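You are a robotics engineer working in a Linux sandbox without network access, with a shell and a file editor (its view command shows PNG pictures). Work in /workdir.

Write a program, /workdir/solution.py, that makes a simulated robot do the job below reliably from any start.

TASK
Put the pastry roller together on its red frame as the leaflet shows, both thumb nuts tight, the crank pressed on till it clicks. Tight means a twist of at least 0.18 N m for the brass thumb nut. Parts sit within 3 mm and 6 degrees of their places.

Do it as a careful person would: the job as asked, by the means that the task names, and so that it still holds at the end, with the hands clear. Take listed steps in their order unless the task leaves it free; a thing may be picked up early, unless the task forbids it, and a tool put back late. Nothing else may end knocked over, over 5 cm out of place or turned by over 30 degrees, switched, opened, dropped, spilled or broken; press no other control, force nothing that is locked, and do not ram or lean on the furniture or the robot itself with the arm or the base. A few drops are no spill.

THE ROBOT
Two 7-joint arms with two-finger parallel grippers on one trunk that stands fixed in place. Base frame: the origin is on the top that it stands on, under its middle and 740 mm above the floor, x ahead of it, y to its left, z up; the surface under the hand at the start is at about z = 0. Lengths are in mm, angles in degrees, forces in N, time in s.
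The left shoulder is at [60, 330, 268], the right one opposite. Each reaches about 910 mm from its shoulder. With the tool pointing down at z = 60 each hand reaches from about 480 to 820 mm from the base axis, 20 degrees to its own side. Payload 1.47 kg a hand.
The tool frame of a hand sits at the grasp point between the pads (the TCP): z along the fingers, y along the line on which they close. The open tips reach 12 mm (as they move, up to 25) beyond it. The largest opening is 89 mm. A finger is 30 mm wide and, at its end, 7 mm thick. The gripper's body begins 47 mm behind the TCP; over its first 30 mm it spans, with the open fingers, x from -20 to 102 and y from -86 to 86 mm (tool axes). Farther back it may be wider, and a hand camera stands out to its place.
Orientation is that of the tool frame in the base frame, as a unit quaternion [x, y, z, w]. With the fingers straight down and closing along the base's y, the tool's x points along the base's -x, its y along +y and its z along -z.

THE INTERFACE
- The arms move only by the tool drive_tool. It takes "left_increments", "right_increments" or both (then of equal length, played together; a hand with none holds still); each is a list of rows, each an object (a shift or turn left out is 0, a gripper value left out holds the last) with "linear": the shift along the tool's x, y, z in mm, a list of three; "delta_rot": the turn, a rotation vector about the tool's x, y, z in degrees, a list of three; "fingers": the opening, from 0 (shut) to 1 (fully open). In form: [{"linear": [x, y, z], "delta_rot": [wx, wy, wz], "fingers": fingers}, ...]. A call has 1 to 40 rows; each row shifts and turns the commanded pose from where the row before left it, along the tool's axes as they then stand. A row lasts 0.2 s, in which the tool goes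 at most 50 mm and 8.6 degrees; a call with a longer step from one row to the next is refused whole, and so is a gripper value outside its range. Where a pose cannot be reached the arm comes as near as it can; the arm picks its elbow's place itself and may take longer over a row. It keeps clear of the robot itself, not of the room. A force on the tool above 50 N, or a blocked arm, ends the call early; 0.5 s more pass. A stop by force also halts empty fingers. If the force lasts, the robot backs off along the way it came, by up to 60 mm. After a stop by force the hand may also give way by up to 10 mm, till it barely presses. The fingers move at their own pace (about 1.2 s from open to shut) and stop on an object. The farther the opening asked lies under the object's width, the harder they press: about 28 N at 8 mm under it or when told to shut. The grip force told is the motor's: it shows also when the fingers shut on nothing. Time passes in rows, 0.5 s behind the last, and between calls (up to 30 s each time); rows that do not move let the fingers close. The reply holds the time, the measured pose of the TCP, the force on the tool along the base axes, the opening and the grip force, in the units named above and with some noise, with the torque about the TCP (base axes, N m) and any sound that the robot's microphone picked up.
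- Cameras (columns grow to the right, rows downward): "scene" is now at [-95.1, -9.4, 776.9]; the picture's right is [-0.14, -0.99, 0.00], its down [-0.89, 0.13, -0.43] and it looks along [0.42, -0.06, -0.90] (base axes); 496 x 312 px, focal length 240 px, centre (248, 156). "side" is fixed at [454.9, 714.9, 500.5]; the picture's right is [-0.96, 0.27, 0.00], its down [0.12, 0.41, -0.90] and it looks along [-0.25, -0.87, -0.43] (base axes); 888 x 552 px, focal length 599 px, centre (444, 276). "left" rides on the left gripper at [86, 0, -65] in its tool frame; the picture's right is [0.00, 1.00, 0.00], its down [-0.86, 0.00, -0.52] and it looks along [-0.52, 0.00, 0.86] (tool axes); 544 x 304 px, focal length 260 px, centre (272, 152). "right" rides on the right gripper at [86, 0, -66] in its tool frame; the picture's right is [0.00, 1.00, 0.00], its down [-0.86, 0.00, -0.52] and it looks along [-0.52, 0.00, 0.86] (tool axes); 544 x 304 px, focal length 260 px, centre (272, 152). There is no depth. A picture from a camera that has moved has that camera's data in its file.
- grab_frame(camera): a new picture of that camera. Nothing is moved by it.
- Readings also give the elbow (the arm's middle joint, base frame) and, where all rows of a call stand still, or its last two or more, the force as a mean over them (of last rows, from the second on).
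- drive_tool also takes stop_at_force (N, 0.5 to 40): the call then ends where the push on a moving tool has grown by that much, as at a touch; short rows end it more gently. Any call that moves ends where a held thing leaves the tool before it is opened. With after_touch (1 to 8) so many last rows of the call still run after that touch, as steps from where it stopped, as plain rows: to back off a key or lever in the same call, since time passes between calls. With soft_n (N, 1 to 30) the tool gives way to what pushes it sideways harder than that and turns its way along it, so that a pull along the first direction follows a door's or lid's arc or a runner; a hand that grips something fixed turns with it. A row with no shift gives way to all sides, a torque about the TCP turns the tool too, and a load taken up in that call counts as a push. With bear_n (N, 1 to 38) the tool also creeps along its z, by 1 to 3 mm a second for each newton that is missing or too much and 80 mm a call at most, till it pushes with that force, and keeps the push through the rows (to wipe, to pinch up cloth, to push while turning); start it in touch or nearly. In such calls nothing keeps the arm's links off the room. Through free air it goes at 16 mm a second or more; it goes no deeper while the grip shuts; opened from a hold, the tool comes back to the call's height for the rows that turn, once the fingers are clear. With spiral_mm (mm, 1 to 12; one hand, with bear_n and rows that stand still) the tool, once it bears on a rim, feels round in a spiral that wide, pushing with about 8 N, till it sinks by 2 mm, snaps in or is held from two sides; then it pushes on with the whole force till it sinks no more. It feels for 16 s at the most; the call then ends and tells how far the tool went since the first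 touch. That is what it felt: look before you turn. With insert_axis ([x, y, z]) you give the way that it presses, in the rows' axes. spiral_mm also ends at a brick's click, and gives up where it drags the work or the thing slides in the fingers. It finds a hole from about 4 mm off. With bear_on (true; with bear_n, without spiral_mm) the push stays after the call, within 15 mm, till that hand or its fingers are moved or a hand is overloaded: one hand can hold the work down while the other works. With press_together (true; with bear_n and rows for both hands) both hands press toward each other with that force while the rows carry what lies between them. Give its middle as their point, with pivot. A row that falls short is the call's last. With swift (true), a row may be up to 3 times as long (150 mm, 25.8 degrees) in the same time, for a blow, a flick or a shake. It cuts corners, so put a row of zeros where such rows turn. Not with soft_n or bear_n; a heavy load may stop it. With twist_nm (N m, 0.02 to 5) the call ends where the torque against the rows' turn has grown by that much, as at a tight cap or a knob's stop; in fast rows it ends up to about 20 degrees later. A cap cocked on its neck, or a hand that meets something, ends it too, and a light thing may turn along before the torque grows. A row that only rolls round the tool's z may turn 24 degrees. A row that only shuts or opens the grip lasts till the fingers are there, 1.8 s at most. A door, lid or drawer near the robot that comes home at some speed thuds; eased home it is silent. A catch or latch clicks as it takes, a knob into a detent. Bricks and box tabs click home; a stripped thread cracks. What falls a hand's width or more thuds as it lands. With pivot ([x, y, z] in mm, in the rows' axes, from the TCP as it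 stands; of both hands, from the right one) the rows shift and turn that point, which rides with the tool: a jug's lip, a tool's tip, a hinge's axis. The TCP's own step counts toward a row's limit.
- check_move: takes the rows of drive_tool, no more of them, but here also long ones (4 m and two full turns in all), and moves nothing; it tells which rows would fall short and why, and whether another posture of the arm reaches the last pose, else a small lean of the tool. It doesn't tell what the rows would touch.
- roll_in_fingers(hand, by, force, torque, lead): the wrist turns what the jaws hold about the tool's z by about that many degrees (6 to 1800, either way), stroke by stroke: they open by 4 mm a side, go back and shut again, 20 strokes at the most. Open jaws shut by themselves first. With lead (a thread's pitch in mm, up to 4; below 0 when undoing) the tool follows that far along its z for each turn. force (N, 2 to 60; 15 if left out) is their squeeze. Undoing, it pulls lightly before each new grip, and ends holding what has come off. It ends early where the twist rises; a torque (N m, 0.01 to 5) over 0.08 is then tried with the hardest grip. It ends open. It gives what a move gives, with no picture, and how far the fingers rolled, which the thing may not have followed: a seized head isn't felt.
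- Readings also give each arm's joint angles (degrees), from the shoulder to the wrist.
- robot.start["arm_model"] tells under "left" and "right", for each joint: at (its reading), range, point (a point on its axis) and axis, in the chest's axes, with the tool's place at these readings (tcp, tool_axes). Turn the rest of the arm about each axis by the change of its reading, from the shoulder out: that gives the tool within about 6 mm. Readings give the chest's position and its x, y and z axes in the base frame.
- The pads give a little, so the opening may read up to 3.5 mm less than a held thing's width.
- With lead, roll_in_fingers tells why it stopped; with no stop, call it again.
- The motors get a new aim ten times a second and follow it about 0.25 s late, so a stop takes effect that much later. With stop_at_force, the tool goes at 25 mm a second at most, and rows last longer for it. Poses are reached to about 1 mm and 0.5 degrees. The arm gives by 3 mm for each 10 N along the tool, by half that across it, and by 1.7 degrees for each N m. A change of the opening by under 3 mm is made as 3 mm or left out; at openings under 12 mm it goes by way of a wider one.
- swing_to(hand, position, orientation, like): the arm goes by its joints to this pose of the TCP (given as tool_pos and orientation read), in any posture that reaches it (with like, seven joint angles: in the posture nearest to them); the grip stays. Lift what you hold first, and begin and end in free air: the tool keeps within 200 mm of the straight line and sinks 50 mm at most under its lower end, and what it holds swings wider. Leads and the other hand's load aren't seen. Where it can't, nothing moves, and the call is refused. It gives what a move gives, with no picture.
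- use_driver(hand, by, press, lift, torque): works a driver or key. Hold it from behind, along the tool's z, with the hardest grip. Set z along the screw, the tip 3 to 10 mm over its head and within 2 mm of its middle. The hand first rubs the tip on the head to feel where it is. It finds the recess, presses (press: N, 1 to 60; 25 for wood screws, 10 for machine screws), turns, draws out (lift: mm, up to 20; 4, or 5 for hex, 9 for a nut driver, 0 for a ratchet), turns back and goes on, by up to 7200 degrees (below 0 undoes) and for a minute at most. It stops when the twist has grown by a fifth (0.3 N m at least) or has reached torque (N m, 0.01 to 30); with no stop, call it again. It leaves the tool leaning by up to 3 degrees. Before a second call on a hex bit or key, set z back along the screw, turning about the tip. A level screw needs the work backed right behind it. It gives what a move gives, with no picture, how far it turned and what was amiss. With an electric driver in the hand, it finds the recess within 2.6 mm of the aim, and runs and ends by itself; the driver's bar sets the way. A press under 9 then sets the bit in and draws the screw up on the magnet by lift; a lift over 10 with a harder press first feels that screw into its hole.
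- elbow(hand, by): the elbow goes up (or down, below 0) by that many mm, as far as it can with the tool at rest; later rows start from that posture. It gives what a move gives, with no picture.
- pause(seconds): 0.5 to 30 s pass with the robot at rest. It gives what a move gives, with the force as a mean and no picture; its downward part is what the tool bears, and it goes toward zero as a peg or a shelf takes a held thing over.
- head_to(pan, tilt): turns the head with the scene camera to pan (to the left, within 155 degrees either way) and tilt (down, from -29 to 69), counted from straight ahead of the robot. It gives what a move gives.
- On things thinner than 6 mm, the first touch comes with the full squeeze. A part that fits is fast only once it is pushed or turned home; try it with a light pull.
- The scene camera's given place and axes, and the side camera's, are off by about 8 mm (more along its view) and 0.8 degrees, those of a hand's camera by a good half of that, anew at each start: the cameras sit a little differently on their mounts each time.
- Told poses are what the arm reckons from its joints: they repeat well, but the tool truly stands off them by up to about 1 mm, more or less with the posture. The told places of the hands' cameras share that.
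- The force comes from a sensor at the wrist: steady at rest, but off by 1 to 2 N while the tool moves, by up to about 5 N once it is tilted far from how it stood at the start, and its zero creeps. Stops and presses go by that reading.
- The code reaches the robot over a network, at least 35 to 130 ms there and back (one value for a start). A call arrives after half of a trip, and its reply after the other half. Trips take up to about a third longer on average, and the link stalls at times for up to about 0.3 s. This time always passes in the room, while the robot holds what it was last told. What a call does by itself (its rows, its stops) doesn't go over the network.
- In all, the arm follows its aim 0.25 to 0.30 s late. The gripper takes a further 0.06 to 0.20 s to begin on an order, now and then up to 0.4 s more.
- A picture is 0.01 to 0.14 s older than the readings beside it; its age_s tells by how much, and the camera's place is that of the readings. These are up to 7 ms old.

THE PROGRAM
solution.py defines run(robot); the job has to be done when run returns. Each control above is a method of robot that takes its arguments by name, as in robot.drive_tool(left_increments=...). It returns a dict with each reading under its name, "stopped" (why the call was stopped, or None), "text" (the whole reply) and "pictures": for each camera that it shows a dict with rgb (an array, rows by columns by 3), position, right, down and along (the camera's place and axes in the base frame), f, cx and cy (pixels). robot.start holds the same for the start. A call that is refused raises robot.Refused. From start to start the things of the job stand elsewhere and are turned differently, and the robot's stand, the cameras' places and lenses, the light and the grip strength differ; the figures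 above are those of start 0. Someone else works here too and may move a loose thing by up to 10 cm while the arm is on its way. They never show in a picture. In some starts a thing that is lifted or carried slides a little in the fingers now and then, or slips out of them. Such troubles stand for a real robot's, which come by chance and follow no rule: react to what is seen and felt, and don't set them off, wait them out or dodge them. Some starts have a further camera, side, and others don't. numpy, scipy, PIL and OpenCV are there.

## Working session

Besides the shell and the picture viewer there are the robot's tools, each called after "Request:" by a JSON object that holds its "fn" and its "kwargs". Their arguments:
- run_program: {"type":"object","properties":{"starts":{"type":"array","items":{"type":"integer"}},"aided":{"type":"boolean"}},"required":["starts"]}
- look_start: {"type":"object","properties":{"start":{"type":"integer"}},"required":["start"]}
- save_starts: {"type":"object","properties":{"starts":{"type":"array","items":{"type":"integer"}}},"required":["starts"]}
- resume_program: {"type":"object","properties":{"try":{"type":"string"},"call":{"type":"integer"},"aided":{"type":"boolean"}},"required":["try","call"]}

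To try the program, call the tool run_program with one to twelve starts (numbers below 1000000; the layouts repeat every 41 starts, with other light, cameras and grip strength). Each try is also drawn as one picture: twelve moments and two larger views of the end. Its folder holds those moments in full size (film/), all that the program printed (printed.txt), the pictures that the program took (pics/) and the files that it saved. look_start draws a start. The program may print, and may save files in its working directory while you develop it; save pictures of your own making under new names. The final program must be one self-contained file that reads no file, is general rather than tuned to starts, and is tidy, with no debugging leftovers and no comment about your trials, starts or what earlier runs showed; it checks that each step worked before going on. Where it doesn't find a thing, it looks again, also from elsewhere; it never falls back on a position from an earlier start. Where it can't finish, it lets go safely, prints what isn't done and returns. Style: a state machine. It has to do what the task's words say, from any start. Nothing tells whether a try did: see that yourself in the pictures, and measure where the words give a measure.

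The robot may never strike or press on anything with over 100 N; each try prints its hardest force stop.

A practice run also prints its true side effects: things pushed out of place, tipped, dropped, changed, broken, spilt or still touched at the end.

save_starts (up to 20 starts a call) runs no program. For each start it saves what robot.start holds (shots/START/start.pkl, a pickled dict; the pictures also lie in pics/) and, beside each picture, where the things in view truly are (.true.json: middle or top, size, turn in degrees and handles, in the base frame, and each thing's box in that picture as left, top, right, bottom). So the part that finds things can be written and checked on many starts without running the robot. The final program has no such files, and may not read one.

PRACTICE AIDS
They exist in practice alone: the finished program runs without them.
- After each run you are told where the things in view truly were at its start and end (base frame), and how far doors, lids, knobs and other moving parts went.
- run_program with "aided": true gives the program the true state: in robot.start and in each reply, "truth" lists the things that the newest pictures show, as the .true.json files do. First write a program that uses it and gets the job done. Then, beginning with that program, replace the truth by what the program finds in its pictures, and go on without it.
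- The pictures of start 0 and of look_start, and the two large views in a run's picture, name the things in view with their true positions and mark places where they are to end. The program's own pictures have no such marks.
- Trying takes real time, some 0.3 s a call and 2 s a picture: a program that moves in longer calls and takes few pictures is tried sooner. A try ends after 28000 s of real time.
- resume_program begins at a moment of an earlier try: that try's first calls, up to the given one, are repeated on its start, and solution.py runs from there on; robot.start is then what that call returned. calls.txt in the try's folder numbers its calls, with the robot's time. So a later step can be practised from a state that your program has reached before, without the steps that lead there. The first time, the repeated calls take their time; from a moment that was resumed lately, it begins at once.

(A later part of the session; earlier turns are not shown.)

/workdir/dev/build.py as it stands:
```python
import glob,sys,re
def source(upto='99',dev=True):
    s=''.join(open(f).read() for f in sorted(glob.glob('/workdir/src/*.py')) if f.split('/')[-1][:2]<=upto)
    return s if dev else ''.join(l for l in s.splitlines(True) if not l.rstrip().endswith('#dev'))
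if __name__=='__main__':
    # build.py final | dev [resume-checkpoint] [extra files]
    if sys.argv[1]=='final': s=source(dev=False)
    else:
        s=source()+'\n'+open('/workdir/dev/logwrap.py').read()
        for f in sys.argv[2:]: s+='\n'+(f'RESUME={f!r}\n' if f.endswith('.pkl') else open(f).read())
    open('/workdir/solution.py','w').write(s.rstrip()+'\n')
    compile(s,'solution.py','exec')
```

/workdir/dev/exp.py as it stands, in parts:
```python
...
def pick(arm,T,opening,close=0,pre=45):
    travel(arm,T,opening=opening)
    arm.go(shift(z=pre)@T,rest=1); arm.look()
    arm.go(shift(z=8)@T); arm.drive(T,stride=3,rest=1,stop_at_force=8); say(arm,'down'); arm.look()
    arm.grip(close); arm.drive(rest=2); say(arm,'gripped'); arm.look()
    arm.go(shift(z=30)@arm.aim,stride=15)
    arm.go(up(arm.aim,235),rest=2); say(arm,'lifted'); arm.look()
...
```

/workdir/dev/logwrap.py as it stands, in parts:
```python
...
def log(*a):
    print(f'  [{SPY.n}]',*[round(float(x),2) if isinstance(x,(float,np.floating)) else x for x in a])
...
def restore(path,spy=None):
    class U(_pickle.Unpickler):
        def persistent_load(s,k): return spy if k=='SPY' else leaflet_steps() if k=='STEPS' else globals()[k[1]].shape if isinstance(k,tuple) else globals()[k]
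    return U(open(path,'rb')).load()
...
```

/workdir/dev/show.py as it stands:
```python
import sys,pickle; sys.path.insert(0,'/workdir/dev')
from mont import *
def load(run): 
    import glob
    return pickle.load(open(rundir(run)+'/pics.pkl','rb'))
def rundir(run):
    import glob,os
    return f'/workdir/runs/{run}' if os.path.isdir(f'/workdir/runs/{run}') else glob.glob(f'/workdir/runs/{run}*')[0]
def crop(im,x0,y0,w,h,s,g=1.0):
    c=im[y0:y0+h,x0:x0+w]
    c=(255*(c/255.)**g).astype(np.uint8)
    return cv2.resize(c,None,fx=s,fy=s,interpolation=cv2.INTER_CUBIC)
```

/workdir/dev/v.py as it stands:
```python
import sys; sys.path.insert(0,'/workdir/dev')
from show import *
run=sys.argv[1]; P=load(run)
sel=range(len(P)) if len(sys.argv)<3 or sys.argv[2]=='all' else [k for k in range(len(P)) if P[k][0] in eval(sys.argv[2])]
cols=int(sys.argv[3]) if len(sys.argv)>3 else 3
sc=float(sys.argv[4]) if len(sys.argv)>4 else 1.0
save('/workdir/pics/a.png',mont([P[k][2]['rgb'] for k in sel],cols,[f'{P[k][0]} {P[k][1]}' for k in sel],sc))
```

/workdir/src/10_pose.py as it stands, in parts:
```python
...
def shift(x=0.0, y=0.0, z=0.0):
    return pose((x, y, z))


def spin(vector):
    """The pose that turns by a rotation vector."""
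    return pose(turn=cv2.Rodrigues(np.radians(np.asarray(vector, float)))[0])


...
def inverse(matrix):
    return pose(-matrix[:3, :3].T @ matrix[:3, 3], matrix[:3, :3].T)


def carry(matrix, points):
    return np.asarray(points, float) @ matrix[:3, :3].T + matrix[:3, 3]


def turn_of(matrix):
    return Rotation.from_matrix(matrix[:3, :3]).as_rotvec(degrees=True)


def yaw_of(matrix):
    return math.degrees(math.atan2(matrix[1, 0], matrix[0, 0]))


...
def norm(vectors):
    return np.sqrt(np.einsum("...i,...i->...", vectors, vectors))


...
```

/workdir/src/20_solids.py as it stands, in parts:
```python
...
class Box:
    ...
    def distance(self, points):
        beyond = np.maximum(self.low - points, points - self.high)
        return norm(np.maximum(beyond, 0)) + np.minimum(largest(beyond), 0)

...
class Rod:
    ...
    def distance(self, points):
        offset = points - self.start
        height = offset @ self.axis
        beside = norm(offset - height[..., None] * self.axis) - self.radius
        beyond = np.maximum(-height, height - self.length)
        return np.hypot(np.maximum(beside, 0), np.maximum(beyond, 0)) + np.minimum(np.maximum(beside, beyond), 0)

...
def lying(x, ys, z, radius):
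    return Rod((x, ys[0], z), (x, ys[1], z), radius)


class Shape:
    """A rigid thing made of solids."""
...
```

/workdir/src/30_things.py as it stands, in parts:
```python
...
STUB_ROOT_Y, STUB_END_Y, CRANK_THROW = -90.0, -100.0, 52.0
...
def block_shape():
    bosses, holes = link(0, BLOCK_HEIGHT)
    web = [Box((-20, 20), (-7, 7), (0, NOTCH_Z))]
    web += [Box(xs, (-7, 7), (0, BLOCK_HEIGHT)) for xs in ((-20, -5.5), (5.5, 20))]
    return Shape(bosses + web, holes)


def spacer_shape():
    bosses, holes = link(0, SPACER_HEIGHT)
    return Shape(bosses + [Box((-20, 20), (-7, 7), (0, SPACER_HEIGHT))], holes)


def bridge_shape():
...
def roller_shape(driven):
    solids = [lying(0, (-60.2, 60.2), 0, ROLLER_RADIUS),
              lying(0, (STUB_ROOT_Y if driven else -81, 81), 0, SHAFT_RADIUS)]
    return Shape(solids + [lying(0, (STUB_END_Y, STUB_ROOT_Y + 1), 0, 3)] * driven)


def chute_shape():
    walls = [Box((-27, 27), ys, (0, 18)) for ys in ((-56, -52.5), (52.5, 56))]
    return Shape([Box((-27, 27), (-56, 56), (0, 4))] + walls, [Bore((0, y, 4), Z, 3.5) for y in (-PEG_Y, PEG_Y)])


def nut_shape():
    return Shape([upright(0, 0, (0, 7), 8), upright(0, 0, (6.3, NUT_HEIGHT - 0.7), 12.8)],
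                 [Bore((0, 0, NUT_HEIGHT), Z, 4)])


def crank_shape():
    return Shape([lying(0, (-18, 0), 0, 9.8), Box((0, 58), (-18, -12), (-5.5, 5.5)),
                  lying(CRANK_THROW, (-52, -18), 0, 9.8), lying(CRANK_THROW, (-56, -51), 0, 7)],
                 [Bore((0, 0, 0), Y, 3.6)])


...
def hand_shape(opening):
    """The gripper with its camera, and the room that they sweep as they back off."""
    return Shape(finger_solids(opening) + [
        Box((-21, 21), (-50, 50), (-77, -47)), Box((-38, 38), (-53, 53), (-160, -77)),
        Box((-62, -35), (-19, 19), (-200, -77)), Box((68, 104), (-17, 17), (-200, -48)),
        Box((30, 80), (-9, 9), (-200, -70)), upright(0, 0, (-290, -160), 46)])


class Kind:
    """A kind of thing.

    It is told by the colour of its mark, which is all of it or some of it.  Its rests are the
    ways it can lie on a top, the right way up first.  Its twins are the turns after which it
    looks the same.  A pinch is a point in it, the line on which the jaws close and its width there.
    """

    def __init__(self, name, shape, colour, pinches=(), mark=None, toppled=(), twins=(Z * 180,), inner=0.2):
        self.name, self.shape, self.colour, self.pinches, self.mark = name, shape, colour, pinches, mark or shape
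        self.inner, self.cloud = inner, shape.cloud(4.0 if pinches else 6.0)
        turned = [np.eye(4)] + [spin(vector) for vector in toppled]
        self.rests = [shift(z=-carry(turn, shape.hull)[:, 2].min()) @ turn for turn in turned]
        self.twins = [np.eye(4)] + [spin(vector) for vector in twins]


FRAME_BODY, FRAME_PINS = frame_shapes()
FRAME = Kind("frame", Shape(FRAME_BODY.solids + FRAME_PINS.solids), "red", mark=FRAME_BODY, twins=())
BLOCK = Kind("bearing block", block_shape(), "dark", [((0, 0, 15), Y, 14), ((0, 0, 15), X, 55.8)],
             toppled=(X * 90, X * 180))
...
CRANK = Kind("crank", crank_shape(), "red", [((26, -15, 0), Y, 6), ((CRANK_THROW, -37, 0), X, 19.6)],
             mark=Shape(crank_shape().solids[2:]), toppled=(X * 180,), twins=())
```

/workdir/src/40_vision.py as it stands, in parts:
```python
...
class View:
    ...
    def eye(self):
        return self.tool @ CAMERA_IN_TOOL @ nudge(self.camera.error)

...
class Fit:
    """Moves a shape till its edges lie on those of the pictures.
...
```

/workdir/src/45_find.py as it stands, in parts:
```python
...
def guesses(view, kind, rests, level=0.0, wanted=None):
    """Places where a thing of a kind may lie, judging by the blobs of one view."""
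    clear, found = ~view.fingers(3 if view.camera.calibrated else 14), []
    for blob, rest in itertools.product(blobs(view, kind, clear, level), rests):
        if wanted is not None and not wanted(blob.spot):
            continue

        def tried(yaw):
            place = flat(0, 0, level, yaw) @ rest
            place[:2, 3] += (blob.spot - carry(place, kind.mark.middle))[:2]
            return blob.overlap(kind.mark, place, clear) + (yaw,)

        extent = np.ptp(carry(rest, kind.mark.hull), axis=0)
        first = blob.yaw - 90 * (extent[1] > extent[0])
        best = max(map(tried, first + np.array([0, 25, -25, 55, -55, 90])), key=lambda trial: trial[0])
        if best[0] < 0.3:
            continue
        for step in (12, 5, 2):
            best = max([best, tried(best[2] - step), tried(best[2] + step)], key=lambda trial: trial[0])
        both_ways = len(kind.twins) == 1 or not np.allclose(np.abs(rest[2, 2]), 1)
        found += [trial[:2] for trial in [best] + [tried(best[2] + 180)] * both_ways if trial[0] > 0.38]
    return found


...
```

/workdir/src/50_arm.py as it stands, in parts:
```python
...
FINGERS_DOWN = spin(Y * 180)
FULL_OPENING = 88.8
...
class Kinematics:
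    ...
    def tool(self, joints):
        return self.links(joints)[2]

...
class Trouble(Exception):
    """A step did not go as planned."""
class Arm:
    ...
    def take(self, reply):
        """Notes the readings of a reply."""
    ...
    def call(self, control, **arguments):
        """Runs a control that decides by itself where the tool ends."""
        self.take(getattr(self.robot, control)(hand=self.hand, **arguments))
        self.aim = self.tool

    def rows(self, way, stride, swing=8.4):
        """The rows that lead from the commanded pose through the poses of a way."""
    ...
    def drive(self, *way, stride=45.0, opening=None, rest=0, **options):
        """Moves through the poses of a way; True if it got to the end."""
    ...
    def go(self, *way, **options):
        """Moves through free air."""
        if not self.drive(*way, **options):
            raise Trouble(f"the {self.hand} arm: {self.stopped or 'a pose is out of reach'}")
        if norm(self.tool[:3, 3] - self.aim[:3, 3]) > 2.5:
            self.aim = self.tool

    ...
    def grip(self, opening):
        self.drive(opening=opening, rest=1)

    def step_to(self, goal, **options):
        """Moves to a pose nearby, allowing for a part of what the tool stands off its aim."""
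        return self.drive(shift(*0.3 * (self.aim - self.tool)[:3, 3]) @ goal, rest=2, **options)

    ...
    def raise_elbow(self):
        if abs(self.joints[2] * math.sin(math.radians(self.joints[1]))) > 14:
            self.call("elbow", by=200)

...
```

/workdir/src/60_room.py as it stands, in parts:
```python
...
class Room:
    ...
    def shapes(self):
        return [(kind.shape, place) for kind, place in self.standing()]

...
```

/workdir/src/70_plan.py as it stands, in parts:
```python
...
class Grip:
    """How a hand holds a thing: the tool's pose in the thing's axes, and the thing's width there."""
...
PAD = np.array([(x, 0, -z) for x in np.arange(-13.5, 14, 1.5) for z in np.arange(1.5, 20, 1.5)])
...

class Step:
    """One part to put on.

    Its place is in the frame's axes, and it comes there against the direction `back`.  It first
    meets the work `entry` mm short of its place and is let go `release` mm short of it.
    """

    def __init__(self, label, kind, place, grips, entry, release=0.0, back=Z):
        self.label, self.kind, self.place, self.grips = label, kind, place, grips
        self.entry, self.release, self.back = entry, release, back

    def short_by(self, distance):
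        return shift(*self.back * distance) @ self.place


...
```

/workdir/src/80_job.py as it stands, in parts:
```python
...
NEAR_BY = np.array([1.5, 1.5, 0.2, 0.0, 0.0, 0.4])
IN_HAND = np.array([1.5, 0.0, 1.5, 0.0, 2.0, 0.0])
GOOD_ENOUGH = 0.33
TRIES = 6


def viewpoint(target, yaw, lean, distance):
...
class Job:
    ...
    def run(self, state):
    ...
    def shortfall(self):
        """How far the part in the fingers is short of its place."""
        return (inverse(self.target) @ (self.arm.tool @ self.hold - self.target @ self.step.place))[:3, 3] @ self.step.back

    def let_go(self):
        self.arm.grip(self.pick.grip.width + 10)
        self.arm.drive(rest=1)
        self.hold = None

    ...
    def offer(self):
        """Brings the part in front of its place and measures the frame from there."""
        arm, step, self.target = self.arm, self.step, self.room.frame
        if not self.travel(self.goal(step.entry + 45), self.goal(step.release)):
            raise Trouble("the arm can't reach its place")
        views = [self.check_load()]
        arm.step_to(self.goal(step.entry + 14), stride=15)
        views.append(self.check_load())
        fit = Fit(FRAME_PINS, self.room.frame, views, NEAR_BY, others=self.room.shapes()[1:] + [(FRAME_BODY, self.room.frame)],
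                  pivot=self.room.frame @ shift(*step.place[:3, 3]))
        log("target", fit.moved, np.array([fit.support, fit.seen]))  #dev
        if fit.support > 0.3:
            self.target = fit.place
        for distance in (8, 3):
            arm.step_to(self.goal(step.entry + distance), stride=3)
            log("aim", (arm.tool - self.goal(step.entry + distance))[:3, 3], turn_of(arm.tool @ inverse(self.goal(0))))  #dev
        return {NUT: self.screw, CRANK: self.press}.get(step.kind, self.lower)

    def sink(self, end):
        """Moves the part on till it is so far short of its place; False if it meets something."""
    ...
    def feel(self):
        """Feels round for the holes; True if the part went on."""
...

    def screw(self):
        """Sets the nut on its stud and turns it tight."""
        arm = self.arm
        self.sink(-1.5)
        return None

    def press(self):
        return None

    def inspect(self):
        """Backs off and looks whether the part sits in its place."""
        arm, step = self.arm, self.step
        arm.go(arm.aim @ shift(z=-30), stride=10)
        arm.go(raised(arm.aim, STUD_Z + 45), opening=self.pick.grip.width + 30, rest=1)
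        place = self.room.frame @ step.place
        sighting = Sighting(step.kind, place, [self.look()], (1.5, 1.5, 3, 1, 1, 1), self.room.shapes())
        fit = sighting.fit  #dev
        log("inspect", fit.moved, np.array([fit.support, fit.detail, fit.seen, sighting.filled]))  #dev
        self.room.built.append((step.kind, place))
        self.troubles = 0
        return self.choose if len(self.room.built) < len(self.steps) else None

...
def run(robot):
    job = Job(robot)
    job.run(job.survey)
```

```bash
cd /workdir; python3 - <<'E'
p='src/80_job.py'; s=open(p).read()
a=s.index('    def screw(self):'); b=s.index('    def inspect(self):')
s=s[:a]+'''    def screw(self):
        """Sets the nut on its stud and turns it till it is tight."""
        arm, step = self.arm, self.step
        while not self.sink(-1.5) and self.shortfall() > THREAD + 2:
            if not self.feel():
                raise Trouble("it does not go on")
        height = self.shortfall()
        self.let_go()
        arm.step_to(self.target @ step.short_by(height) @ self.pick.grip.tool, stride=2)
        for _ in range(2):
            arm.call("roll_in_fingers", by=1500, lead=LEAD, torque=TIGHT)
            log("rolled", arm.tool[:3, 3], arm.force, arm.torque, arm.joints)  #dev
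            if arm.stopped:
                break
        if "torque asked for" not in (arm.stopped or ""):
            raise Trouble("it does not get tight")
        return self.inspect

'''+s[s.index('    def press(self):'):]
s=s.replace("TRIES = 6\n","TRIES = 6\nTHREAD, LEAD, TIGHT = 7.3, 1.25, 0.26\n")
s=s.replace('''        fit = Fit(FRAME_PINS, self.room.frame, views, NEAR_BY, others=self.room.shapes()[1:] + [(FRAME_BODY, self.room.frame)],
                  pivot=self.room.frame @ shift(*step.place[:3, 3]))
        log("target", fit.moved, np.array([fit.support, fit.seen]))  #dev
        if fit.support > 0.3:
            self.target = fit.place
''','''        frame, others = self.room.frame, self.room.shapes()[1:]
        guide, place, slack = (FRAME_PINS, frame, NEAR_BY) if step.kind is not CRANK else (*others.pop(2), IN_NOTCHES)
        fit = Fit(guide, place, views, slack, frame @ shift(*step.place[:3, 3]), others + [(FRAME_BODY, frame)], (6, 4, 2.5, 1.5))
        log("target", fit.moved, np.array([fit.support, fit.seen]))  #dev
        if fit.support > 0.3:
            self.target = fit.place @ inverse(place) @ frame
''')
s=s.replace("IN_HAND =","IN_NOTCHES = np.array([1.0, 2.0, 0.5, 0.0, 0.0, 0.0])\nIN_HAND =")
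s=s.replace("self.arm.grip(self.pick.grip.width + 10)","self.arm.grip(self.pick.grip.width + 7)")
open(p,'w').write(s)
E
cat > dev/x.py <<'E'
def EXPERIMENT(job,name):
    arm=job.arm; SPY.n=375; arm.take(SPY.start); arm.aim=arm.tool; job.hold=None
    def tr():
        t=[(x['centre'],x['yaw']) for x in (SPY.grab_frame(camera=arm.hand).get('truth') or []) if 'nut' in x['name'] and x['centre'][2]>100]
        print('   truth',t)
    log(arm.torque); arm.grip(0); arm.drive(rest=3); log(arm.torque)
    for k in range(6):
        arm.drive(arm.aim@spin(Z*(1.0 if k<5 else -5)),rest=3); log(k,yaw_of(arm.tool),arm.torque,arm.opening); tr()
    job.let_go()
    job.run(job.inspect)
E
python3 dev/build.py dev /workdir/runs/020_start0/cp/0365_screw.pkl dev/x.py
```

```text
(no output)
```

Request:
{"fn": "resume_program", "kwargs": {"try": "021_start0", "call": 375, "aided": true}}

```text
start 0: the program ran to its end; ended at 872 s after 68 calls; force stops 0; side effects: none; picture: runs/022_start0/film.png
truly, at the start (base frame, mm): bearing block middle [266.0, 285.0, 15.0], turned 63.0 degrees; bearing block middle [434.0, 80.0, 15.0], turned -17.0 degrees; roller spacer middle [401.0, -126.0, 5.0], turned 155.0 degrees; bearing block middle [150.0, -175.0, 15.0], turned 127.0 degrees; bearing block middle [165.0, 166.0, 15.0], turned 44.0 degrees; roller spacer middle [146.0, -51.0, 5.0], turned -49.0 degrees; wooden drive roller middle [320.0, -207.0, 18.0], turned -79.0 degrees; white top roller middle [362.0, -294.0, 18.0], turned -82.0 degrees; roller bridge middle [314.0, 134.0, 12.0], turned -176.0 degrees; feed chute middle [161.0, -287.0, 9.0], turned -87.0 degrees; brass thumb nut middle [94.0, 30.0, 9.0], turned -5.0 degrees; brass thumb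 nut middle [394.0, 12.0, 9.0], turned 163.0 degrees; roller crank middle [371.0, -379.0, 10.0], turned 15.0 degrees; pastry roller leaflet middle [568.0, -67.0, 133.0], turned -90.0 degrees; pink tiffin tier middle [275.0, -560.0, 15.0], turned 0.0 degrees; blue tiffin lid middle [275.0, -688.0, 14.0], turned 0.0 degrees
truly, at the end (base frame, mm): bearing block middle [290.0, -130.0, 70.0], turned -90.0 degrees; bearing block middle [290.0, 10.0, 70.0], turned -90.0 degrees; roller spacer middle [290.0, 10.0, 89.0], turned 89.0 degrees; bearing block middle [290.0, -130.0, 109.0], turned -90.0 degrees; bearing block middle [290.0, 10.0, 109.0], turned -90.0 degrees; roller spacer middle [290.0, -130.0, 89.0], turned -90.0 degrees; wooden drive roller middle [290.0, -69.0, 79.0], turned 180.0 degrees; white top roller middle [290.0, -60.0, 118.0], turned 0.0 degrees; roller bridge middle [290.0, -60.0, 136.0], turned -90.0 degrees; feed chute middle [161.0, -287.0, 9.0], turned -87.0 degrees; brass thumb nut middle [310.0, -130.0, 158.0], turned -96.0 degrees; brass thumb nut middle [270.0, 10.0, 157.0], turned 86.0 degrees; roller crank middle [371.0, -379.0, 10.0], turned 15.0 degrees; pastry roller leaflet middle [568.0, -67.0, 133.0], turned -90.0 degrees; stamp spring middle [340.0, 612.0, 11.0], turned -90.0 degrees; stamp spring middle [340.0, 540.0, 11.0], turned -90.0 degrees
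right thumb nut: it does not get tight
[443] t=872 == recover (right thumb nut)
clock 871.6 real 593 cpu 3
```

```bash
cd /workdir; grep -v "changed by as much" $(ls -d runs/* | tail -1)/out.txt | cut -c1-200
```

```text
  [375] [ 0.02  0.09 -0.01]
  [377] [0.06 0.2  0.08]
  [378] 0 34.8 [0.09 0.17 0.23] 25.6
   truth [([270.0, 10.0, 157.0], 86.0)]
  [380] 1 33.83 [-0.05  0.03  0.24] 25.6
   truth [([270.0, 10.0, 157.0], 86.0)]
  [382] 2 32.63 [0.04 0.13 0.17] 25.6
   truth [([270.0, 10.0, 157.0], 86.0)]
  [384] 3 32.05 [0.09 0.17 0.17] 25.6
   truth [([270.0, 10.0, 157.0], 86.0)]
  [386] 4 30.6 [-0.02  0.03  0.19] 26.0
   truth [([270.0, 10.0, 157.0], 86.0)]
  [388] 5 35.27 [ 0.13  0.19 -0.03] 25.6
   truth [([270.0, 10.0, 157.0], 86.0)]
[391] t=686 == inspect (left thumb nut)
  [394] inspect [-0.92 -0.66 -1.2   0.12  0.14  0.  ] [0.87 0.8  1.   0.92]
[394] t=690 == choose (right thumb nut)
  [394] try right thumb nut False right 3.49 [93.31 29.94  8.65] [-0.25 -0.08 -0.97] 43.6
  [395] travel right [125.88  40.7  131.02] 225
[396] t=693 == approach (right thumb nut)
  [397] confirm thumb nut [92.7  29.92  8.55] [-0.61 -0.02 -0.1   0.   -0.    0.  ] [0.72 0.7  0.73 1.   0.91 1.  ]
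  [399] confirm thumb nut [92.71 29.66  8.49] [ 0.01 -0.25 -0.16 -0.    0.   -0.  ] [0.8  0.74 0.86 1.   0.91 1.  ]
  [401] at grasp [-0.34  0.58  0.61] [ 0.9 -0.1  0.9]
[401] t=699 == grasp (right thumb nut)
  [404] gripped 25.6 [ 0.9 -0.1  1. ] [ 0.4   0.26  0.   -0.    0.   -0.  ] [0.86 0.81 0.57]
  [407] load 25.6 [-0.29  0.    0.15  0.    0.08 -0.  ] [0.89 0.75 0.57 0.74]
[407] t=704 == set_down (right thumb nut)
  [408] travel right [143.35  95.79  69.2 ] 130
  [410] TEXT right hand out of reach, approached as far as the arm can: row 1
  [411] load 25.6 [ 0.16 -0.    0.   -0.   -0.97  0.  ] [0.78 0.89 0.58 0.84]
  [413] set down [ 0.45 -0.39  0.  ] [ 0.9 -0.5  1.5]
[416] t=715 == choose (right thumb nut)
  [416] try right thumb nut True right 1.21 [140.    90.     8.65] [-0.  0. -1.] 43.6
  [417] travel right [140.    90.   136.76] 130
[419] t=720 == approach (right thumb nut)
  [420] confirm thumb nut [140.87  90.6    8.56] [ 0.87  0.6  -0.09  0.    0.    0.  ] [0.89 0.88 0.9  1.   0.95 1.  ]
  [422] confirm thumb nut [140.82  90.61   8.48] [-0.05  0.02 -0.17 -0.    0.    0.  ] [0.89 0.87 0.9  1.   0.92 1.  ]
  [424] at grasp [-0.52 -0.26 -0.04] [ 0.6 -0.1  0.3]
[424] t=726 == grasp (right thumb nut)
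  [427] gripped 25.6 [ 0.6 -0.1  0.4] [ 0.08 -0.08 -0.02  0.    0.   -0.  ] [0.79 0.86 0.56]
  [430] load 25.6 [-0.61 -0.    0.68  0.   -0.48 -0.  ] [0.84 0.87 0.58 0.91]
[430] t=731 == offer (right thumb nut)
  [431] travel right [ 309.55 -129.92  238.92] 180
  [433] load 25.6 [-0.56 -0.    0.66 -0.   -0.35 -0.  ] [0.83 0.88 0.58 0.91]
  [435] load 25.6 [-0.68 -0.    0.73 -0.   -0.54 -0.  ] [0.84 0.88 0.58 0.91]
  [435] target [ 0.07  0.12 -0.01 -0.   -0.   -0.08] [0.75 0.08]
  [436] aim [0.18 0.11 0.09] [0.23 0.2  0.17]
  [437] aim [0.18 0.31 0.19] [0.23 0.2  0.17]
[437] t=740 == screw (right thumb nut)
  [438] sink 7.19 [-0.32 -0.29] [ 0.1 -0.3  0.7] [-0.04  0.09  0.  ] False
  [442] TEXT fingers rolled: 1070.0
  [442] TEXT strokes: 7
  [442] rolled [ 309.9 -129.8  182.7] [0.6 0.2 0.2] [-0.03  0.09  0.  ] [-23.3 -47.   54.3 147.   39.6  70.7 175.2]
  [443] TEXT fingers rolled: 900.0
  [443] TEXT strokes: 6
  [443] rolled [ 309.9 -130.1  177.8] [0.7 0.3 0.4] [-0.05  0.1  -0.01] [-23.5 -46.8  54.8 147.7  40.3  69.9 175.2]
right thumb nut: it does not get tight
[443] t=872 == recover (right thumb nut)
clock 871.6 real 593 cpu 3
```

```bash
cd /workdir; python3 - <<'E'
p='src/80_job.py'; s=open(p).read()
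a=s.index('        for _ in range(2):\n            arm.call("roll'); b=s.index('    def press(self):')
s=s[:a]+'''        return self.tighten

    def tighten(self):
        """Turns the nut down till it takes the torque."""
        arm = self.arm
        for _ in range(5):
            arm.raise_elbow()
            arm.call("roll_in_fingers", by=750, lead=LEAD, torque=TIGHT)
            log("rolled", arm.tool[:3, 3], arm.force, arm.torque, arm.joints)  #dev
            if "torque asked for" in (arm.stopped or ""):
                return self.inspect
        raise Trouble("it does not get tight")

'''+s[b:]
open(p,'w').write(s)
E
cat > dev/x.py <<'E'
def EXPERIMENT(job,name):
    job.run(job.tighten)
E
python3 dev/build.py dev /workdir/runs/022_start0/cp/0443_recover.pkl dev/x.py
```

```text
(no output)
```

Request:
{"fn": "resume_program", "kwargs": {"try": "022_start0", "call": 443, "aided": true}}

```text
start 0: the program ran to its end; ended at 947 s after 31 calls; force stops 0; side effects: roller feed is still touched; picture: runs/023_start0/film.png
truly, at the start (base frame, mm): bearing block middle [266.0, 285.0, 15.0], turned 63.0 degrees; bearing block middle [434.0, 80.0, 15.0], turned -17.0 degrees; roller spacer middle [401.0, -126.0, 5.0], turned 155.0 degrees; bearing block middle [150.0, -175.0, 15.0], turned 127.0 degrees; bearing block middle [165.0, 166.0, 15.0], turned 44.0 degrees; roller spacer middle [146.0, -51.0, 5.0], turned -49.0 degrees; wooden drive roller middle [320.0, -207.0, 18.0], turned -79.0 degrees; white top roller middle [362.0, -294.0, 18.0], turned -82.0 degrees; roller bridge middle [314.0, 134.0, 12.0], turned -176.0 degrees; feed chute middle [161.0, -287.0, 9.0], turned -87.0 degrees; brass thumb nut middle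 [94.0, 30.0, 9.0], turned -5.0 degrees; brass thumb nut middle [394.0, 12.0, 9.0], turned 163.0 degrees; roller crank middle [371.0, -379.0, 10.0], turned 15.0 degrees; pastry roller leaflet middle [568.0, -67.0, 133.0], turned -90.0 degrees; pink tiffin tier middle [275.0, -560.0, 15.0], turned 0.0 degrees; blue tiffin lid middle [275.0, -688.0, 14.0], turned 0.0 degrees
truly, at the end (base frame, mm): bearing block middle [290.0, -130.0, 70.0], turned -90.0 degrees; bearing block middle [290.0, 10.0, 70.0], turned -90.0 degrees; roller spacer middle [290.0, 10.0, 89.0], turned 89.0 degrees; bearing block middle [290.0, -130.0, 109.0], turned -90.0 degrees; bearing block middle [290.0, 10.0, 109.0], turned -90.0 degrees; roller spacer middle [290.0, -130.0, 89.0], turned -90.0 degrees; wooden drive roller middle [290.0, -69.0, 79.0], turned 180.0 degrees; white top roller middle [290.0, -60.0, 118.0], turned 0.0 degrees; roller bridge middle [290.0, -60.0, 136.0], turned -90.0 degrees; feed chute middle [324.0, -253.0, 29.0], turned 150.0 degrees; brass thumb nut middle [310.0, -130.0, 157.0], turned 42.0 degrees; brass thumb nut middle [270.0, 10.0, 157.0], turned 86.0 degrees; roller crank middle [371.0, -379.0, 10.0], turned 15.0 degrees; pastry roller leaflet middle [568.0, -67.0, 133.0], turned -90.0 degrees; pink tiffin tier middle [275.0, -560.0, 15.0], turned 0.0 degrees; stamp spring middle [340.0, 612.0, 11.0], turned -90.0 degrees
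chute: it slipped out of the fingers
[474] t=947 == recover (chute)
clock 947.0 real 361 cpu 3
```

```bash
cd /workdir; grep -v "changed by as much" $(ls -d runs/* | tail -1)/out.txt | cut -c1-200
```

```text
[443] t=872 == tighten (right thumb nut)
  [444] TEXT right hand out of reach, approached as far as the arm can: row 1
  [445] TEXT fingers rolled: 206.0
  [445] TEXT strokes: 4
  [445] TEXT stopped: the twist at the wrist rose to the torque asked for
  [445] rolled [ 310.  -129.8  177.1] [0.5 0.2 0.3] [-0.04  0.08  0.01] [ 18.5 -27.4  18.9 150.3  11.   56.5   2.8]
[445] t=907 == inspect (right thumb nut)
  [448] inspect [-0.7  -0.07 -1.21  0.13  0.    0.  ] [0.85 0.88 1.   0.91]
[448] t=910 == choose (chute)
  [448] try chute True left 18.83 [ 160.05 -286.43    9.  ] [ 0.  0. -1.] 21.5
  [449] travel right [ 300. -700.  330.] 207
  [452] check: left hand would fall short: row 21, 22, 23, 24 (row 21: the arm would meet the other arm; short by 13.0 mm and 2.0 degrees; no clear posture reaches the last pose from here; it does wit
  [453] check: left hand would fall short: row 21, 22, 23, 24 (row 21: the arm would meet the other arm; short by 35.0 mm and 6.0 degrees; no clear posture reaches the last pose from here; it does wit
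  [453] travel left [ 156.99 -232.27  135.22] None
  [453] try chute True left 18.83 [ 160.05 -286.43    9.  ] [ 0.  0. -1.] 21.5
  [454] check: left hand would fall short: row 22, 23, 24 (row 22: the arm would meet the other arm; short by 40.0 mm and 1.0 degrees; no clear posture reaches the last pose from here; it does with th
  [455] check: left hand would fall short: row 22, 23, 24 (row 22: the arm would meet the other arm; short by 13.0 mm and 0.0 degrees; no clear posture reaches the last pose from here; it does with th
  [455] travel left [ 156.99 -232.27  135.22] None
  [455] try chute False right 3.77 [ 160.05 -286.43    9.  ] [ 0.03 -0.5  -0.87] 72
  [456] travel right [ 153.4  -168.85  119.01] 330
  [459] TEXT right hand out of reach, approached as far as the arm can: row 1
[459] t=928 == approach (chute)
  [460] confirm chute [ 160.51 -283.22    8.76] [ 0.46  3.21 -0.24  0.   -0.   -0.01] [0.8  0.89 0.48 1.   0.68 1.  ]
  [462] confirm chute [ 160.79 -287.34    8.64] [ 0.28 -4.12 -0.36  0.    0.   -0.2 ] [0.88 0.9  0.8  1.   0.63 1.  ]
  [464] at grasp [ 0.6   0.01 -0.49] [ 1.2 -0.5  0.8]
[464] t=934 == grasp (chute)
  [467] gripped 54.0 [ 1.4 -0.5  1. ] [-0.18 -0.78 -0.03  0.    0.   -0.04] [0.9  0.62 0.81]
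  [470] load 54.0 [ 0.1  -0.   -0.03 -0.    0.09  0.  ] [0.4  0.73 0.82 0.85]
[470] t=939 == set_down (chute)
  [471] travel right [ 377.09 -283.1    68.23] 180
  [474] load 54.0 [ 0.07 -0.    0.39  0.    2.35 -0.  ] [0.24 0.52 0.8  0.76]
chute: it slipped out of the fingers
[474] t=947 == recover (chute)
clock 947.0 real 361 cpu 3
```

```bash
cd /workdir; python3 dev/v.py 023_start0 "range(447,480)" 3 1.0
```

```text
(no output)
```

View /workdir/pics/a.png

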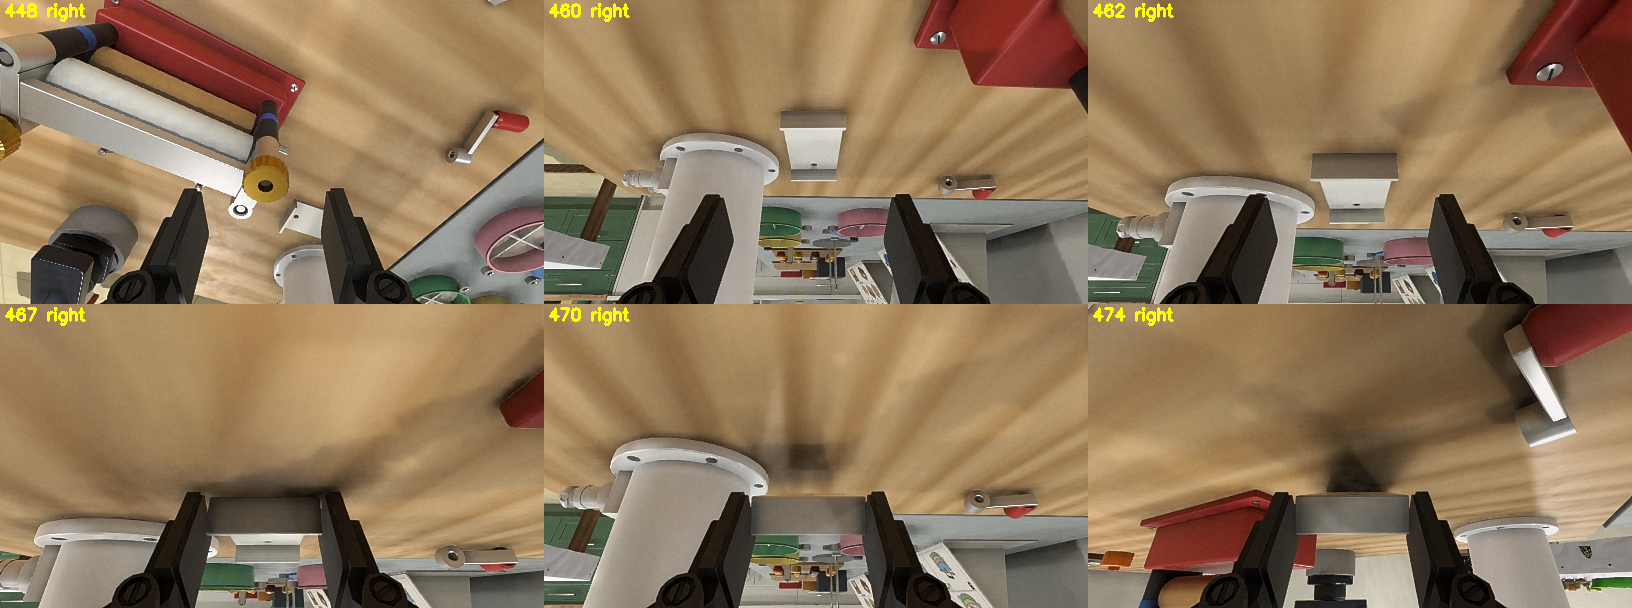

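```bash
cd /workdir; python3 - <<'E'
exec(open('/workdir/dev/lab.py').read())
for run,ns,nm in (('023_start0',(467,470,474),'chute'),('019_start1',(214,217,220),'block')):
    for n,h,p,rd in load(run):
        if n in ns:
            print(n,rd[h+'_tool_pos'],rd[h+'_contact_force'],rd[h+'_ft_torque'],rd[h+'_grip_width'],rd[h+'_grip_force'],[ {k:v for k,v in t.items() if k!='name'} for t in rd['truth'] if nm in t['name'] and np.hypot(*(np.array(t['centre'][:2])-rd[h+'_tool_pos'][:2]))<90])
job=restore('runs/019_start1/cp/0217_set_down.pkl'); print(inverse(job.hold), job.pick.grip.flaw)
E
grep -h "gripped\|at grasp\|== grasp" runs/020_start0/out.txt | cut -c1-120 | paste - - - | awk '{print}' | cut -c1-260 | head -12
```

```text
467 [157.4, -221.3, 28.2] [1.4, -0.5, 1.0] [0.1, 0.18, -0.12] 54.0 27.3 [{'centre': [161.0, -287.0, 9.0], 'size': [112.0, 54.0, 18.0], 'yaw': -87.0, 'tilt': 0, 'foot_top_z': [0.0, 18.0]}]
470 [156.5, -221.9, 84.6] [0.6, -1.4, -1.1] [0.26, 0.1, -0.07] 54.0 27.4 [{'centre': [161.0, -282.0, 46.0], 'size': [112.0, 54.0, 18.0], 'yaw': -87.0, 'tilt': 21, 'foot_top_z': [17.0, 75.0]}]
474 [377.6, -283.4, 67.7] [0.7, 0.7, 2.7] [-0.04, 0.03, 0.01] 54.0 27.4 [{'centre': [325.0, -253.0, 29.0], 'size': [112.0, 54.0, 18.0], 'yaw': 150.0, 'tilt': 21, 'foot_top_z': [0.0, 57.0]}]
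214 [96.9, 203.2, 31.2] [-0.2, -0.2, -0.3] [0.04, 0.04, -0.03] 14.9 28.3 [{'centre': [88.0, 213.0, 15.0], 'size': [15.0, 55.0, 30.0], 'yaw': -139.0, 'tilt': 0, 'foot_top_z': [0.0, 30.0]}]
217 [97.1, 203.0, 88.3] [-0.1, 0.1, -0.6] [-0.01, 0.03, 0.0] 14.9 27.9 [{'centre': [88.0, 213.0, 72.0], 'size': [15.0, 55.0, 30.0], 'yaw': -139.0, 'tilt': 0, 'foot_top_z': [57.0, 87.0]}]
220 [164.8, 77.8, 73.4] [0.1, 0.4, 6.1] [0.06, 0.02, -0.02] 14.9 28.0 [{'centre': [161.0, 85.0, 31.0], 'size': [15.0, 55.0, 30.0], 'yaw': -151.0, 'tilt': 59, 'foot_top_z': [0.0, 63.0]}]
[[ -0.87  -0.     0.5  -12.53]
 [ -0.     1.    -0.     0.56]
 [ -0.5   -0.    -0.87  31.27]
 [  0.     0.     0.     1.  ]] 0.8258619687191115
  [51] at grasp [-0.44 -0.33  0.7 ] [ 0.3  0.2 -0.3]	[51] t=81 == grasp (lower left block)	  [54] gripped 14.1 [ 0.3  0.3 -0.4] [-0.06  0.24 -0.   -0.    0.   -0.53] [0.83 0.46 0.38]
  [81] at grasp [0.28 0.15 0.3 ] [ 0.3  0.4 -0.4]	[81] t=122 == grasp (lower right block)	  [84] gripped 14.1 [ 0.5  0.3 -0.2] [ 0.62 -0.15 -0.01 -0.   -0.   -0.18] [0.89 0.63 0.38]
  [114] at grasp [ 0.02  0.22 -0.09] [ 0.4 -0.2 -0.2]	[114] t=168 == grasp (wooden roller)	  [117] gripped 35.3 [ 0.  -0.4  0. ] [ 0.16 -0.    0.   -0.    0.   -0.03] [0.76 0.76 0.48]
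  [142] at grasp [-0.34  0.15 -0.  ] [0.5 0.  0.2]	[142] t=203 == grasp (left spacer)	  [145] gripped 14.1 [0.7 0.  0.2] [ 0.04  0.33 -0.01 -0.    0.   -0.32] [0.91 0.54 0.33]
  [172] at grasp [-0.26 -0.03 -0.3 ] [ 0.4  0.1 -0.2]	[172] t=240 == grasp (right spacer)	  [175] gripped 14.1 [0.3 0.1 0. ] [ 0.14  0.33  0.   -0.    0.   -0.22] [0.88 0.63 0.35]
  [201] at grasp [-0.13 -0.55 -0.7 ] [0.3 0.3 0.4]	[201] t=278 == grasp (upper left block)	  [204] gripped 14.1 [0.4 0.5 0.5] [-0.18  0.21 -0.01  0.    0.    0.02] [0.82 0.53 0.37]
  [240] at grasp [-0.7  -0.15 -0.29] [ 0.3 -0.7 -0.3]	[240] t=337 == grasp (upper right block)	  [243] gripped 54.8 [ 0.4 -0.8 -0.1] [ 0.68 -0.7  -0.02  0.   -0.    0.03] [0.85 0.73 0.61]
  [264] at grasp [-0.06 -0.85  0.2 ] [0.2 0.4 0.4]	[264] t=369 == grasp (upper right block)	  [267] gripped 14.1 [0.2 0.5 0.7] [ 0.12  0.15 -0.01  0.   -0.    0.04] [0.83 0.45 0.37]
  [294] at grasp [ 0.08 -0.36  0.11] [0.2 0.2 0.6]	[294] t=417 == grasp (white roller)	  [297] gripped 35.3 [0.1 0.1 0.8] [-0.05  0.08  0.03  0.   -0.   -0.03] [0.77 0.45 0.55]
  [323] at grasp [ 0.36  0.52 -0.18] [0.2 0.1 0.6]	[323] t=453 == grasp (bridge)	  [326] gripped 22.1 [0.3 0.  0.5] [-0.52 -0.12  0.01  0.   -0.   -0.07] [0.65 0.87 0.5 ]
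  [352] at grasp [-0.06  0.11 -1.44] [0.3 0.1 0.6]	[352] t=490 == grasp (left thumb nut)	  [355] gripped 25.2 [0.1 0.  0.7] [ 0.09 -0.3  -0.02  0.   -0.    0.  ] [0.81 0.85 0.59]
```

```bash
cd /workdir; python3 - <<'E'
def edit(p,pairs):
    s=open(p).read()
    for a,b in pairs:
        if isinstance(a,tuple):
            i=s.index(a[0]); j=s.index(a[1],i) if a[1] else len(s); s=s[:i]+b+s[j:]
        else:
            assert s.count(a)==1,(a,s.count(a)); s=s.replace(a,b)
    open(p,'w').write(s)
open('dev/ed.py','w').write('''def edit(p,pairs):
    p='/workdir/src/'+p; s=open(p).read()
    for a,b in pairs:
        if isinstance(a,tuple):
            i=s.index(a[0]); j=s.index(a[1],i) if a[1] else len(s); s=s[:i]+b+s[j:]
        else:
            assert s.count(a)==1,(a,s.count(a)); s=s.replace(a,b)
    open(p,'w').write(s)
''')
edit('src/30_things.py',[
("""        self.twins = [np.eye(4)] + [spin(vector) for vector in twins]
""","""        self.twins = [np.eye(4)] + [spin(vector) for vector in twins]
        self.reversible = any(np.allclose(twin, spin(Z * 180)) for twin in self.twins)
        grid = np.mgrid[[slice(low, high, 20j) for low, high in shape.corners[[0, -1]].T]].reshape(3, -1).T
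        self.heart = grid[shape.distance(grid) < 0.1].mean(0)
"""),
("    looks the same.  A pinch is a point in it, the line on which the jaws close and its width there.\n",
 "    looks the same.  A pinch is a point in it and the line on which the jaws close there.\n"),
(("BLOCK = Kind(",None),'''ROLLED = (Y * 11, Y * -11)
BLOCK = Kind("bearing block", block_shape(), "dark", [((0, 0, 15), Y), ((0, 0, 15), X)], toppled=(X * 90, X * 180))
SPACER = Kind("spacer", spacer_shape(), "blue", [((0, 0, 4.5), Y), ((0, 0, 4.5), X)], toppled=(X * 90,))
DRIVE_ROLLER = Kind("wooden roller", roller_shape(True), "pale", [((0, y, 0), X) for y in (0, -12, 12)],
                    mark=Shape([lying(0, (STUB_END_Y, -61), 0, 3.5), lying(0, (61, 81), 0, 3.5)]), twins=ROLLED)
TOP_ROLLER = Kind("white roller", roller_shape(False), "pale", [((0, y, 0), X) for y in (0, -12, 12)],
                  twins=[Z * 180, *ROLLED, *(turn_of(spin(Z * 180) @ spin(vector)) for vector in ROLLED)])
BRIDGE = Kind("bridge", bridge_shape(), "pale", [((0, y, 20), X) for y in (0, -12, 12)], toppled=(Y * 90, Y * 180))
NUT = Kind("thumb nut", nut_shape(), "gold", [((0, 0, 12), Y)], toppled=(Y * 90, Y * 180),
           twins=[Z * angle for angle in range(30, 360, 30)], inner=0.5)
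CHUTE = Kind("chute", chute_shape(), "pale", [((0, 54.25, 11), Y), ((0, 0, 2), X), ((0, 0, 2), Z)],
             toppled=(Y * 90, Y * 180))
CRANK = Kind("crank", crank_shape(), "red", [((26, -15, 0), Y), ((CRANK_THROW, -37, 0), X)],
             mark=Shape(crank_shape().solids[2:]), toppled=(X * 180,), twins=())
''')])
edit('src/45_find.py',[("len(kind.twins) == 1 or not np.allclose(np.abs(rest[2, 2]), 1)","not (kind.reversible and abs(rest[2, 2]) > 0.9)")])
edit('src/70_plan.py',[
(("PAD = ","class Step"),'''PAD = np.array([(x, 0, -z) for x in np.arange(-14.25, 15, 1.5) for z in np.arange(0.75, 30, 1.5)])


def pinch(kind, tips):
    """The grip that comes of shutting the fingers at a pose; its flaw tells how easily the thing swings in it."""
    gaps = np.arange(30, 0, -0.4)[:, None, None] * Y
    touching = [kind.shape.distance(carry(tips, PAD + side * gaps)) < 0 for side in (-1, 1)]
    first = np.argmax(touching[0].any(1) & touching[1].any(1))
    patch = PAD[touching[0][min(first + 1, len(gaps) - 1)]]
    if first == 0 or len(patch) < 6:
        return Grip(tips, 0.0 + FULL_OPENING, math.inf)
    lever = norm((carry(inverse(tips), kind.heart) - patch.mean(0))[::2])
    return Grip(tips, 2 * gaps[first, 0, 1] + 0.4, ((lever + 4) / norm(patch - patch.mean(0)).mean()) ** 2 / 2)


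@functools.cache
def slanting_grips(kind, rest):
    """Grips with which a thing in one of its rests can be taken off the top, straight or aslant."""
    grips, place = [], kind.rests[rest]
    for (centre, axis), twin, side in itertools.product(kind.pinches, kind.twins[:6], (-1, 1)):
        closing, middle = side * (place @ twin)[:3, :3] @ axis, carry(place @ twin, centre)
        for lean in (0, 15, -15, 30, -30, 42, -42, 55, -55) if abs(closing[2]) < 0.1 else ():
            turn = spin(Z * math.degrees(math.atan2(-closing[0], closing[1]))) @ spin(Y * lean) @ FINGERS_DOWN
            options = []
            for aside, depth in itertools.product((0, -7, -13), (9, 2)):
                tips = shift(*middle) @ turn @ shift(aside * np.sign(lean), 0, depth)
                sunk = 1.5 - carry(tips, [(-15, 0, 0), (15, 0, 0)])[:, 2].min()
                options.append(pinch(kind, inverse(place) @ shift(z=max(sunk, 0)) @ tips))
            grip = min(options, key=lambda option: option.flaw)
            grip.flaw += (lean / 35) ** 2
            if (grip.flaw < 9 and not any(np.allclose(grip.tool, other.tool, atol=0.5) for other in grips)
                    and hand_shape(round(grip.width + 8)).distance(carry(inverse(grip.tool), kind.cloud)).min() > 1):
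                grips.append(grip)
    return grips


def landings(kind, tool, width):
    """The ways to set down a thing that is held with the tool at a pose in its axes, the best first.

    Each is the number of the rest, the height from which it drops, and its place when let go.
    """
    found, hand = [], hand_shape(round(width + 8))
    for (number, rest), twin in itertools.product(enumerate(kind.rests), kind.twins):
        drop = max(1.5 - carry(rest @ twin @ tool, hand.hull)[:, 2].min(), 0)
        if (rest @ twin @ tool)[2, 2] < -0.55 and drop < 10:
            found.append((number, drop, shift(z=drop) @ rest @ twin))
    return sorted(found, key=lambda landing: landing[:2])


''')])
E
cat > dev/t_grips.py <<'E'
exec(open('/workdir/dev/lab.py').read())
for kind in (BLOCK,SPACER,DRIVE_ROLLER,BRIDGE,NUT,CHUTE,CRANK):
    for r in range(len(kind.rests)):
        t=time.time(); gs=slanting_grips(kind,r); rows={}
        for g in gs:
            T=kind.rests[r]@g.tool; L=landings(kind,g.tool,g.width)
            rows.setdefault((round(g.width),round(np.degrees(np.arccos(-T[2,2])))),set()).add((round(g.flaw,1),)+((L[0][0],round(L[0][1])) if L else ()))
        print(kind.name,r,kind.heart,len(gs),round(time.time()-t,1),'s',' '.join(f'{k}:{sorted(v)[:2]}' for k,v in sorted(rows.items())).replace('np.float64',''))
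E
python3 dev/t_grips.py
```

```text
bearing block 0 [ 0.    0.   14.17] 32 3.8 s (14, 0):[((0.2), 0, 0)] (16, 15):[((5.8), 0, 0)] (16, 30):[((6.4), 0, 0)] (16, 42):[((7.3), 0, 0), ((7.3), 0, 5)] (56, 0):[((0.8), 0, 0)] (56, 15):[((0.9), 0, 0)] (56, 30):[((1.5), 0, 0)] (56, 42):[((2.2), 0, 0), ((2.2), 0, 8)] (56, 55):[((2.9), 0, 0), ((2.9), 1, 8)]
bearing block 1 [ 0.    0.   14.17] 18 1.8 s (56, 0):[((0.2), 1, 0)] (56, 15):[((0.4), 1, 0), ((0.6), 1, 0)] (56, 30):[((2.2), 1, 0), ((2.9), 1, 0)] (56, 42):[((3.2), 1, 0), ((3.2), 1, 8)] (56, 55):[((3.8), 1, 0), ((3.8), 2, 1)]
bearing block 2 [ 0.    0.   14.17] 32 3.7 s (14, 0):[((0.2), 2, 0)] (16, 15):[((5.7), 2, 0)] (16, 30):[((6.3), 2, 0)] (16, 42):[((7.3), 2, 0), ((7.3), 2, 5)] (56, 0):[((0.5), 2, 0)] (56, 15):[((0.6), 2, 0)] (56, 30):[((1.2), 2, 0)] (56, 42):[((1.9), 1, 10), ((1.9), 2, 0)] (56, 55):[((2.7), 1, 8)]
spacer 0 [0.  0.  4.5] 36 2.5 s (14, 0):[((0.2), 0, 0)] (14, 15):[((1.1), 0, 0)] (14, 30):[((4.8), 0, 0)] (14, 42):[((5.4), 0, 0), ((5.4), 0, 5)] (14, 55):[((5.1),), ((5.1), 0, 0)] (56, 0):[((1.7), 0, 0)] (56, 15):[((5.0), 0, 0)] (56, 30):[((8.0), 0, 0)] (56, 42):[((8.5), 0, 0), ((8.5), 0, 8)] (56, 55):[((5.4), 0, 0), ((5.4), 1, 8)]
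spacer 1 [0.  0.  4.5] 18 1.2 s (56, 0):[((1.1), 1, 0)] (56, 15):[((1.3), 1, 0)] (56, 30):[((2.7), 1, 0)] (56, 42):[((3.3), 1, 0), ((3.3), 1, 8)] (56, 55):[((3.9),), ((3.9), 1, 0)]
wooden roller 0 [-0.   -0.59  0.  ] 51 2.0 s (36, 0):[((0.1), 0, 0), ((1.7), 0, 0)] (36, 15):[((0.3), 0, 0), ((0.4), 0, 0)] (36, 30):[((0.8), 0, 0), ((0.9), 0, 0)] (36, 42):[((1.6), 0, 0), ((1.6), 0, 6)] (36, 55):[((2.6),), ((2.6), 0, 0)]
bridge 0 [-0.    0.   15.37] 54 7.9 s (21, 0):[((0.6), 0, 0), ((2.2), 0, 0)] (21, 15):[((0.7), 0, 0), ((0.8), 0, 0)] (21, 30):[((1.2), 0, 0), ((2.8), 0, 0)] (21, 42):[((1.9), 0, 0), ((1.9), 0, 5)] (21, 55):[((2.9),), ((2.9), 0, 0)]
bridge 1 [-0.    0.   15.37] 0 0.0 s 
bridge 2 [-0.    0.   15.37] 42 7.8 s (21, 0):[((0.5), 2, 0), ((2.3), 2, 0)] (21, 15):[((1.1), 2, 0), ((1.8), 2, 0)] (21, 30):[((3.0), 2, 0), ((6.4), 2, 0)] (21, 42):[((5.4), 2, 0), ((5.4), 2, 5)] (21, 55):[((5.3),), ((5.3), 2, 0)]
thumb nut 0 [ 0.   -0.   10.22] 102 2.8 s (25, 0):[((1.0), 0, 0)] (25, 15):[((1.2), 0, 0)] (25, 30):[((2.1), 0, 0)] (25, 42):[((2.8), 0, 0), ((2.8), 0, 5)] (25, 55):[((3.7), 0, 0), ((3.7), 1, 5)]
thumb nut 1 [ 0.   -0.   10.22] 18 0.5 s (25, 0):[((1.0), 1, 0)] (25, 15):[((1.1), 1, 0), ((1.2), 1, 0)] (25, 30):[((1.7), 1, 0), ((1.9), 1, 0)] (25, 42):[((2.5), 1, 0), ((2.5), 1, 5)] (25, 55):[((3.4), 1, 0), ((3.4), 2, 8)]
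thumb nut 2 [ 0.   -0.   10.22] 102 2.8 s (25, 0):[((0.8), 2, 0)] (25, 15):[((1.5), 2, 0)] (25, 30):[((3.0), 2, 0)] (25, 42):[((3.4), 1, 6), ((3.4), 2, 0)] (25, 55):[((3.8), 1, 5)]
chute 0 [0.   0.   4.08] 2 2.3 s (54, 0):[((0.2), 0, 0)]
chute 1 [0.   0.   4.08] 14 2.3 s (4, 0):[((0.4), 1, 0)] (4, 15):[((0.6), 1, 0)] (4, 30):[((1.1), 1, 0)] (4, 42):[((1.8), 1, 0)]
chute 2 [0.   0.   4.08] 18 2.3 s (54, 0):[((0.3), 2, 0)] (54, 15):[((0.5), 2, 0)] (54, 30):[((1.0), 2, 0)] (54, 42):[((2.0), 2, 0), ((2.0), 2, 8)] (54, 55):[((3.4),), ((3.4), 2, 0)]
crank 0 [ 33.2  -24.99  -0.  ] 10 1.8 s (6, 0):[((0.9), 0, 0)] (6, 30):[((3.1), 0, 0)] (20, 0):[((2.0), 0, 0)] (20, 15):[((2.3), 0, 0)] (20, 30):[((7.2), 0, 0)]
crank 1 [ 33.2  -24.99  -0.  ] 10 1.9 s (6, 0):[((0.9), 1, 0)] (6, 30):[((3.1), 1, 0)] (20, 0):[((2.0), 1, 0)] (20, 15):[((2.3), 1, 0)] (20, 30):[((7.2), 1, 0)]
```

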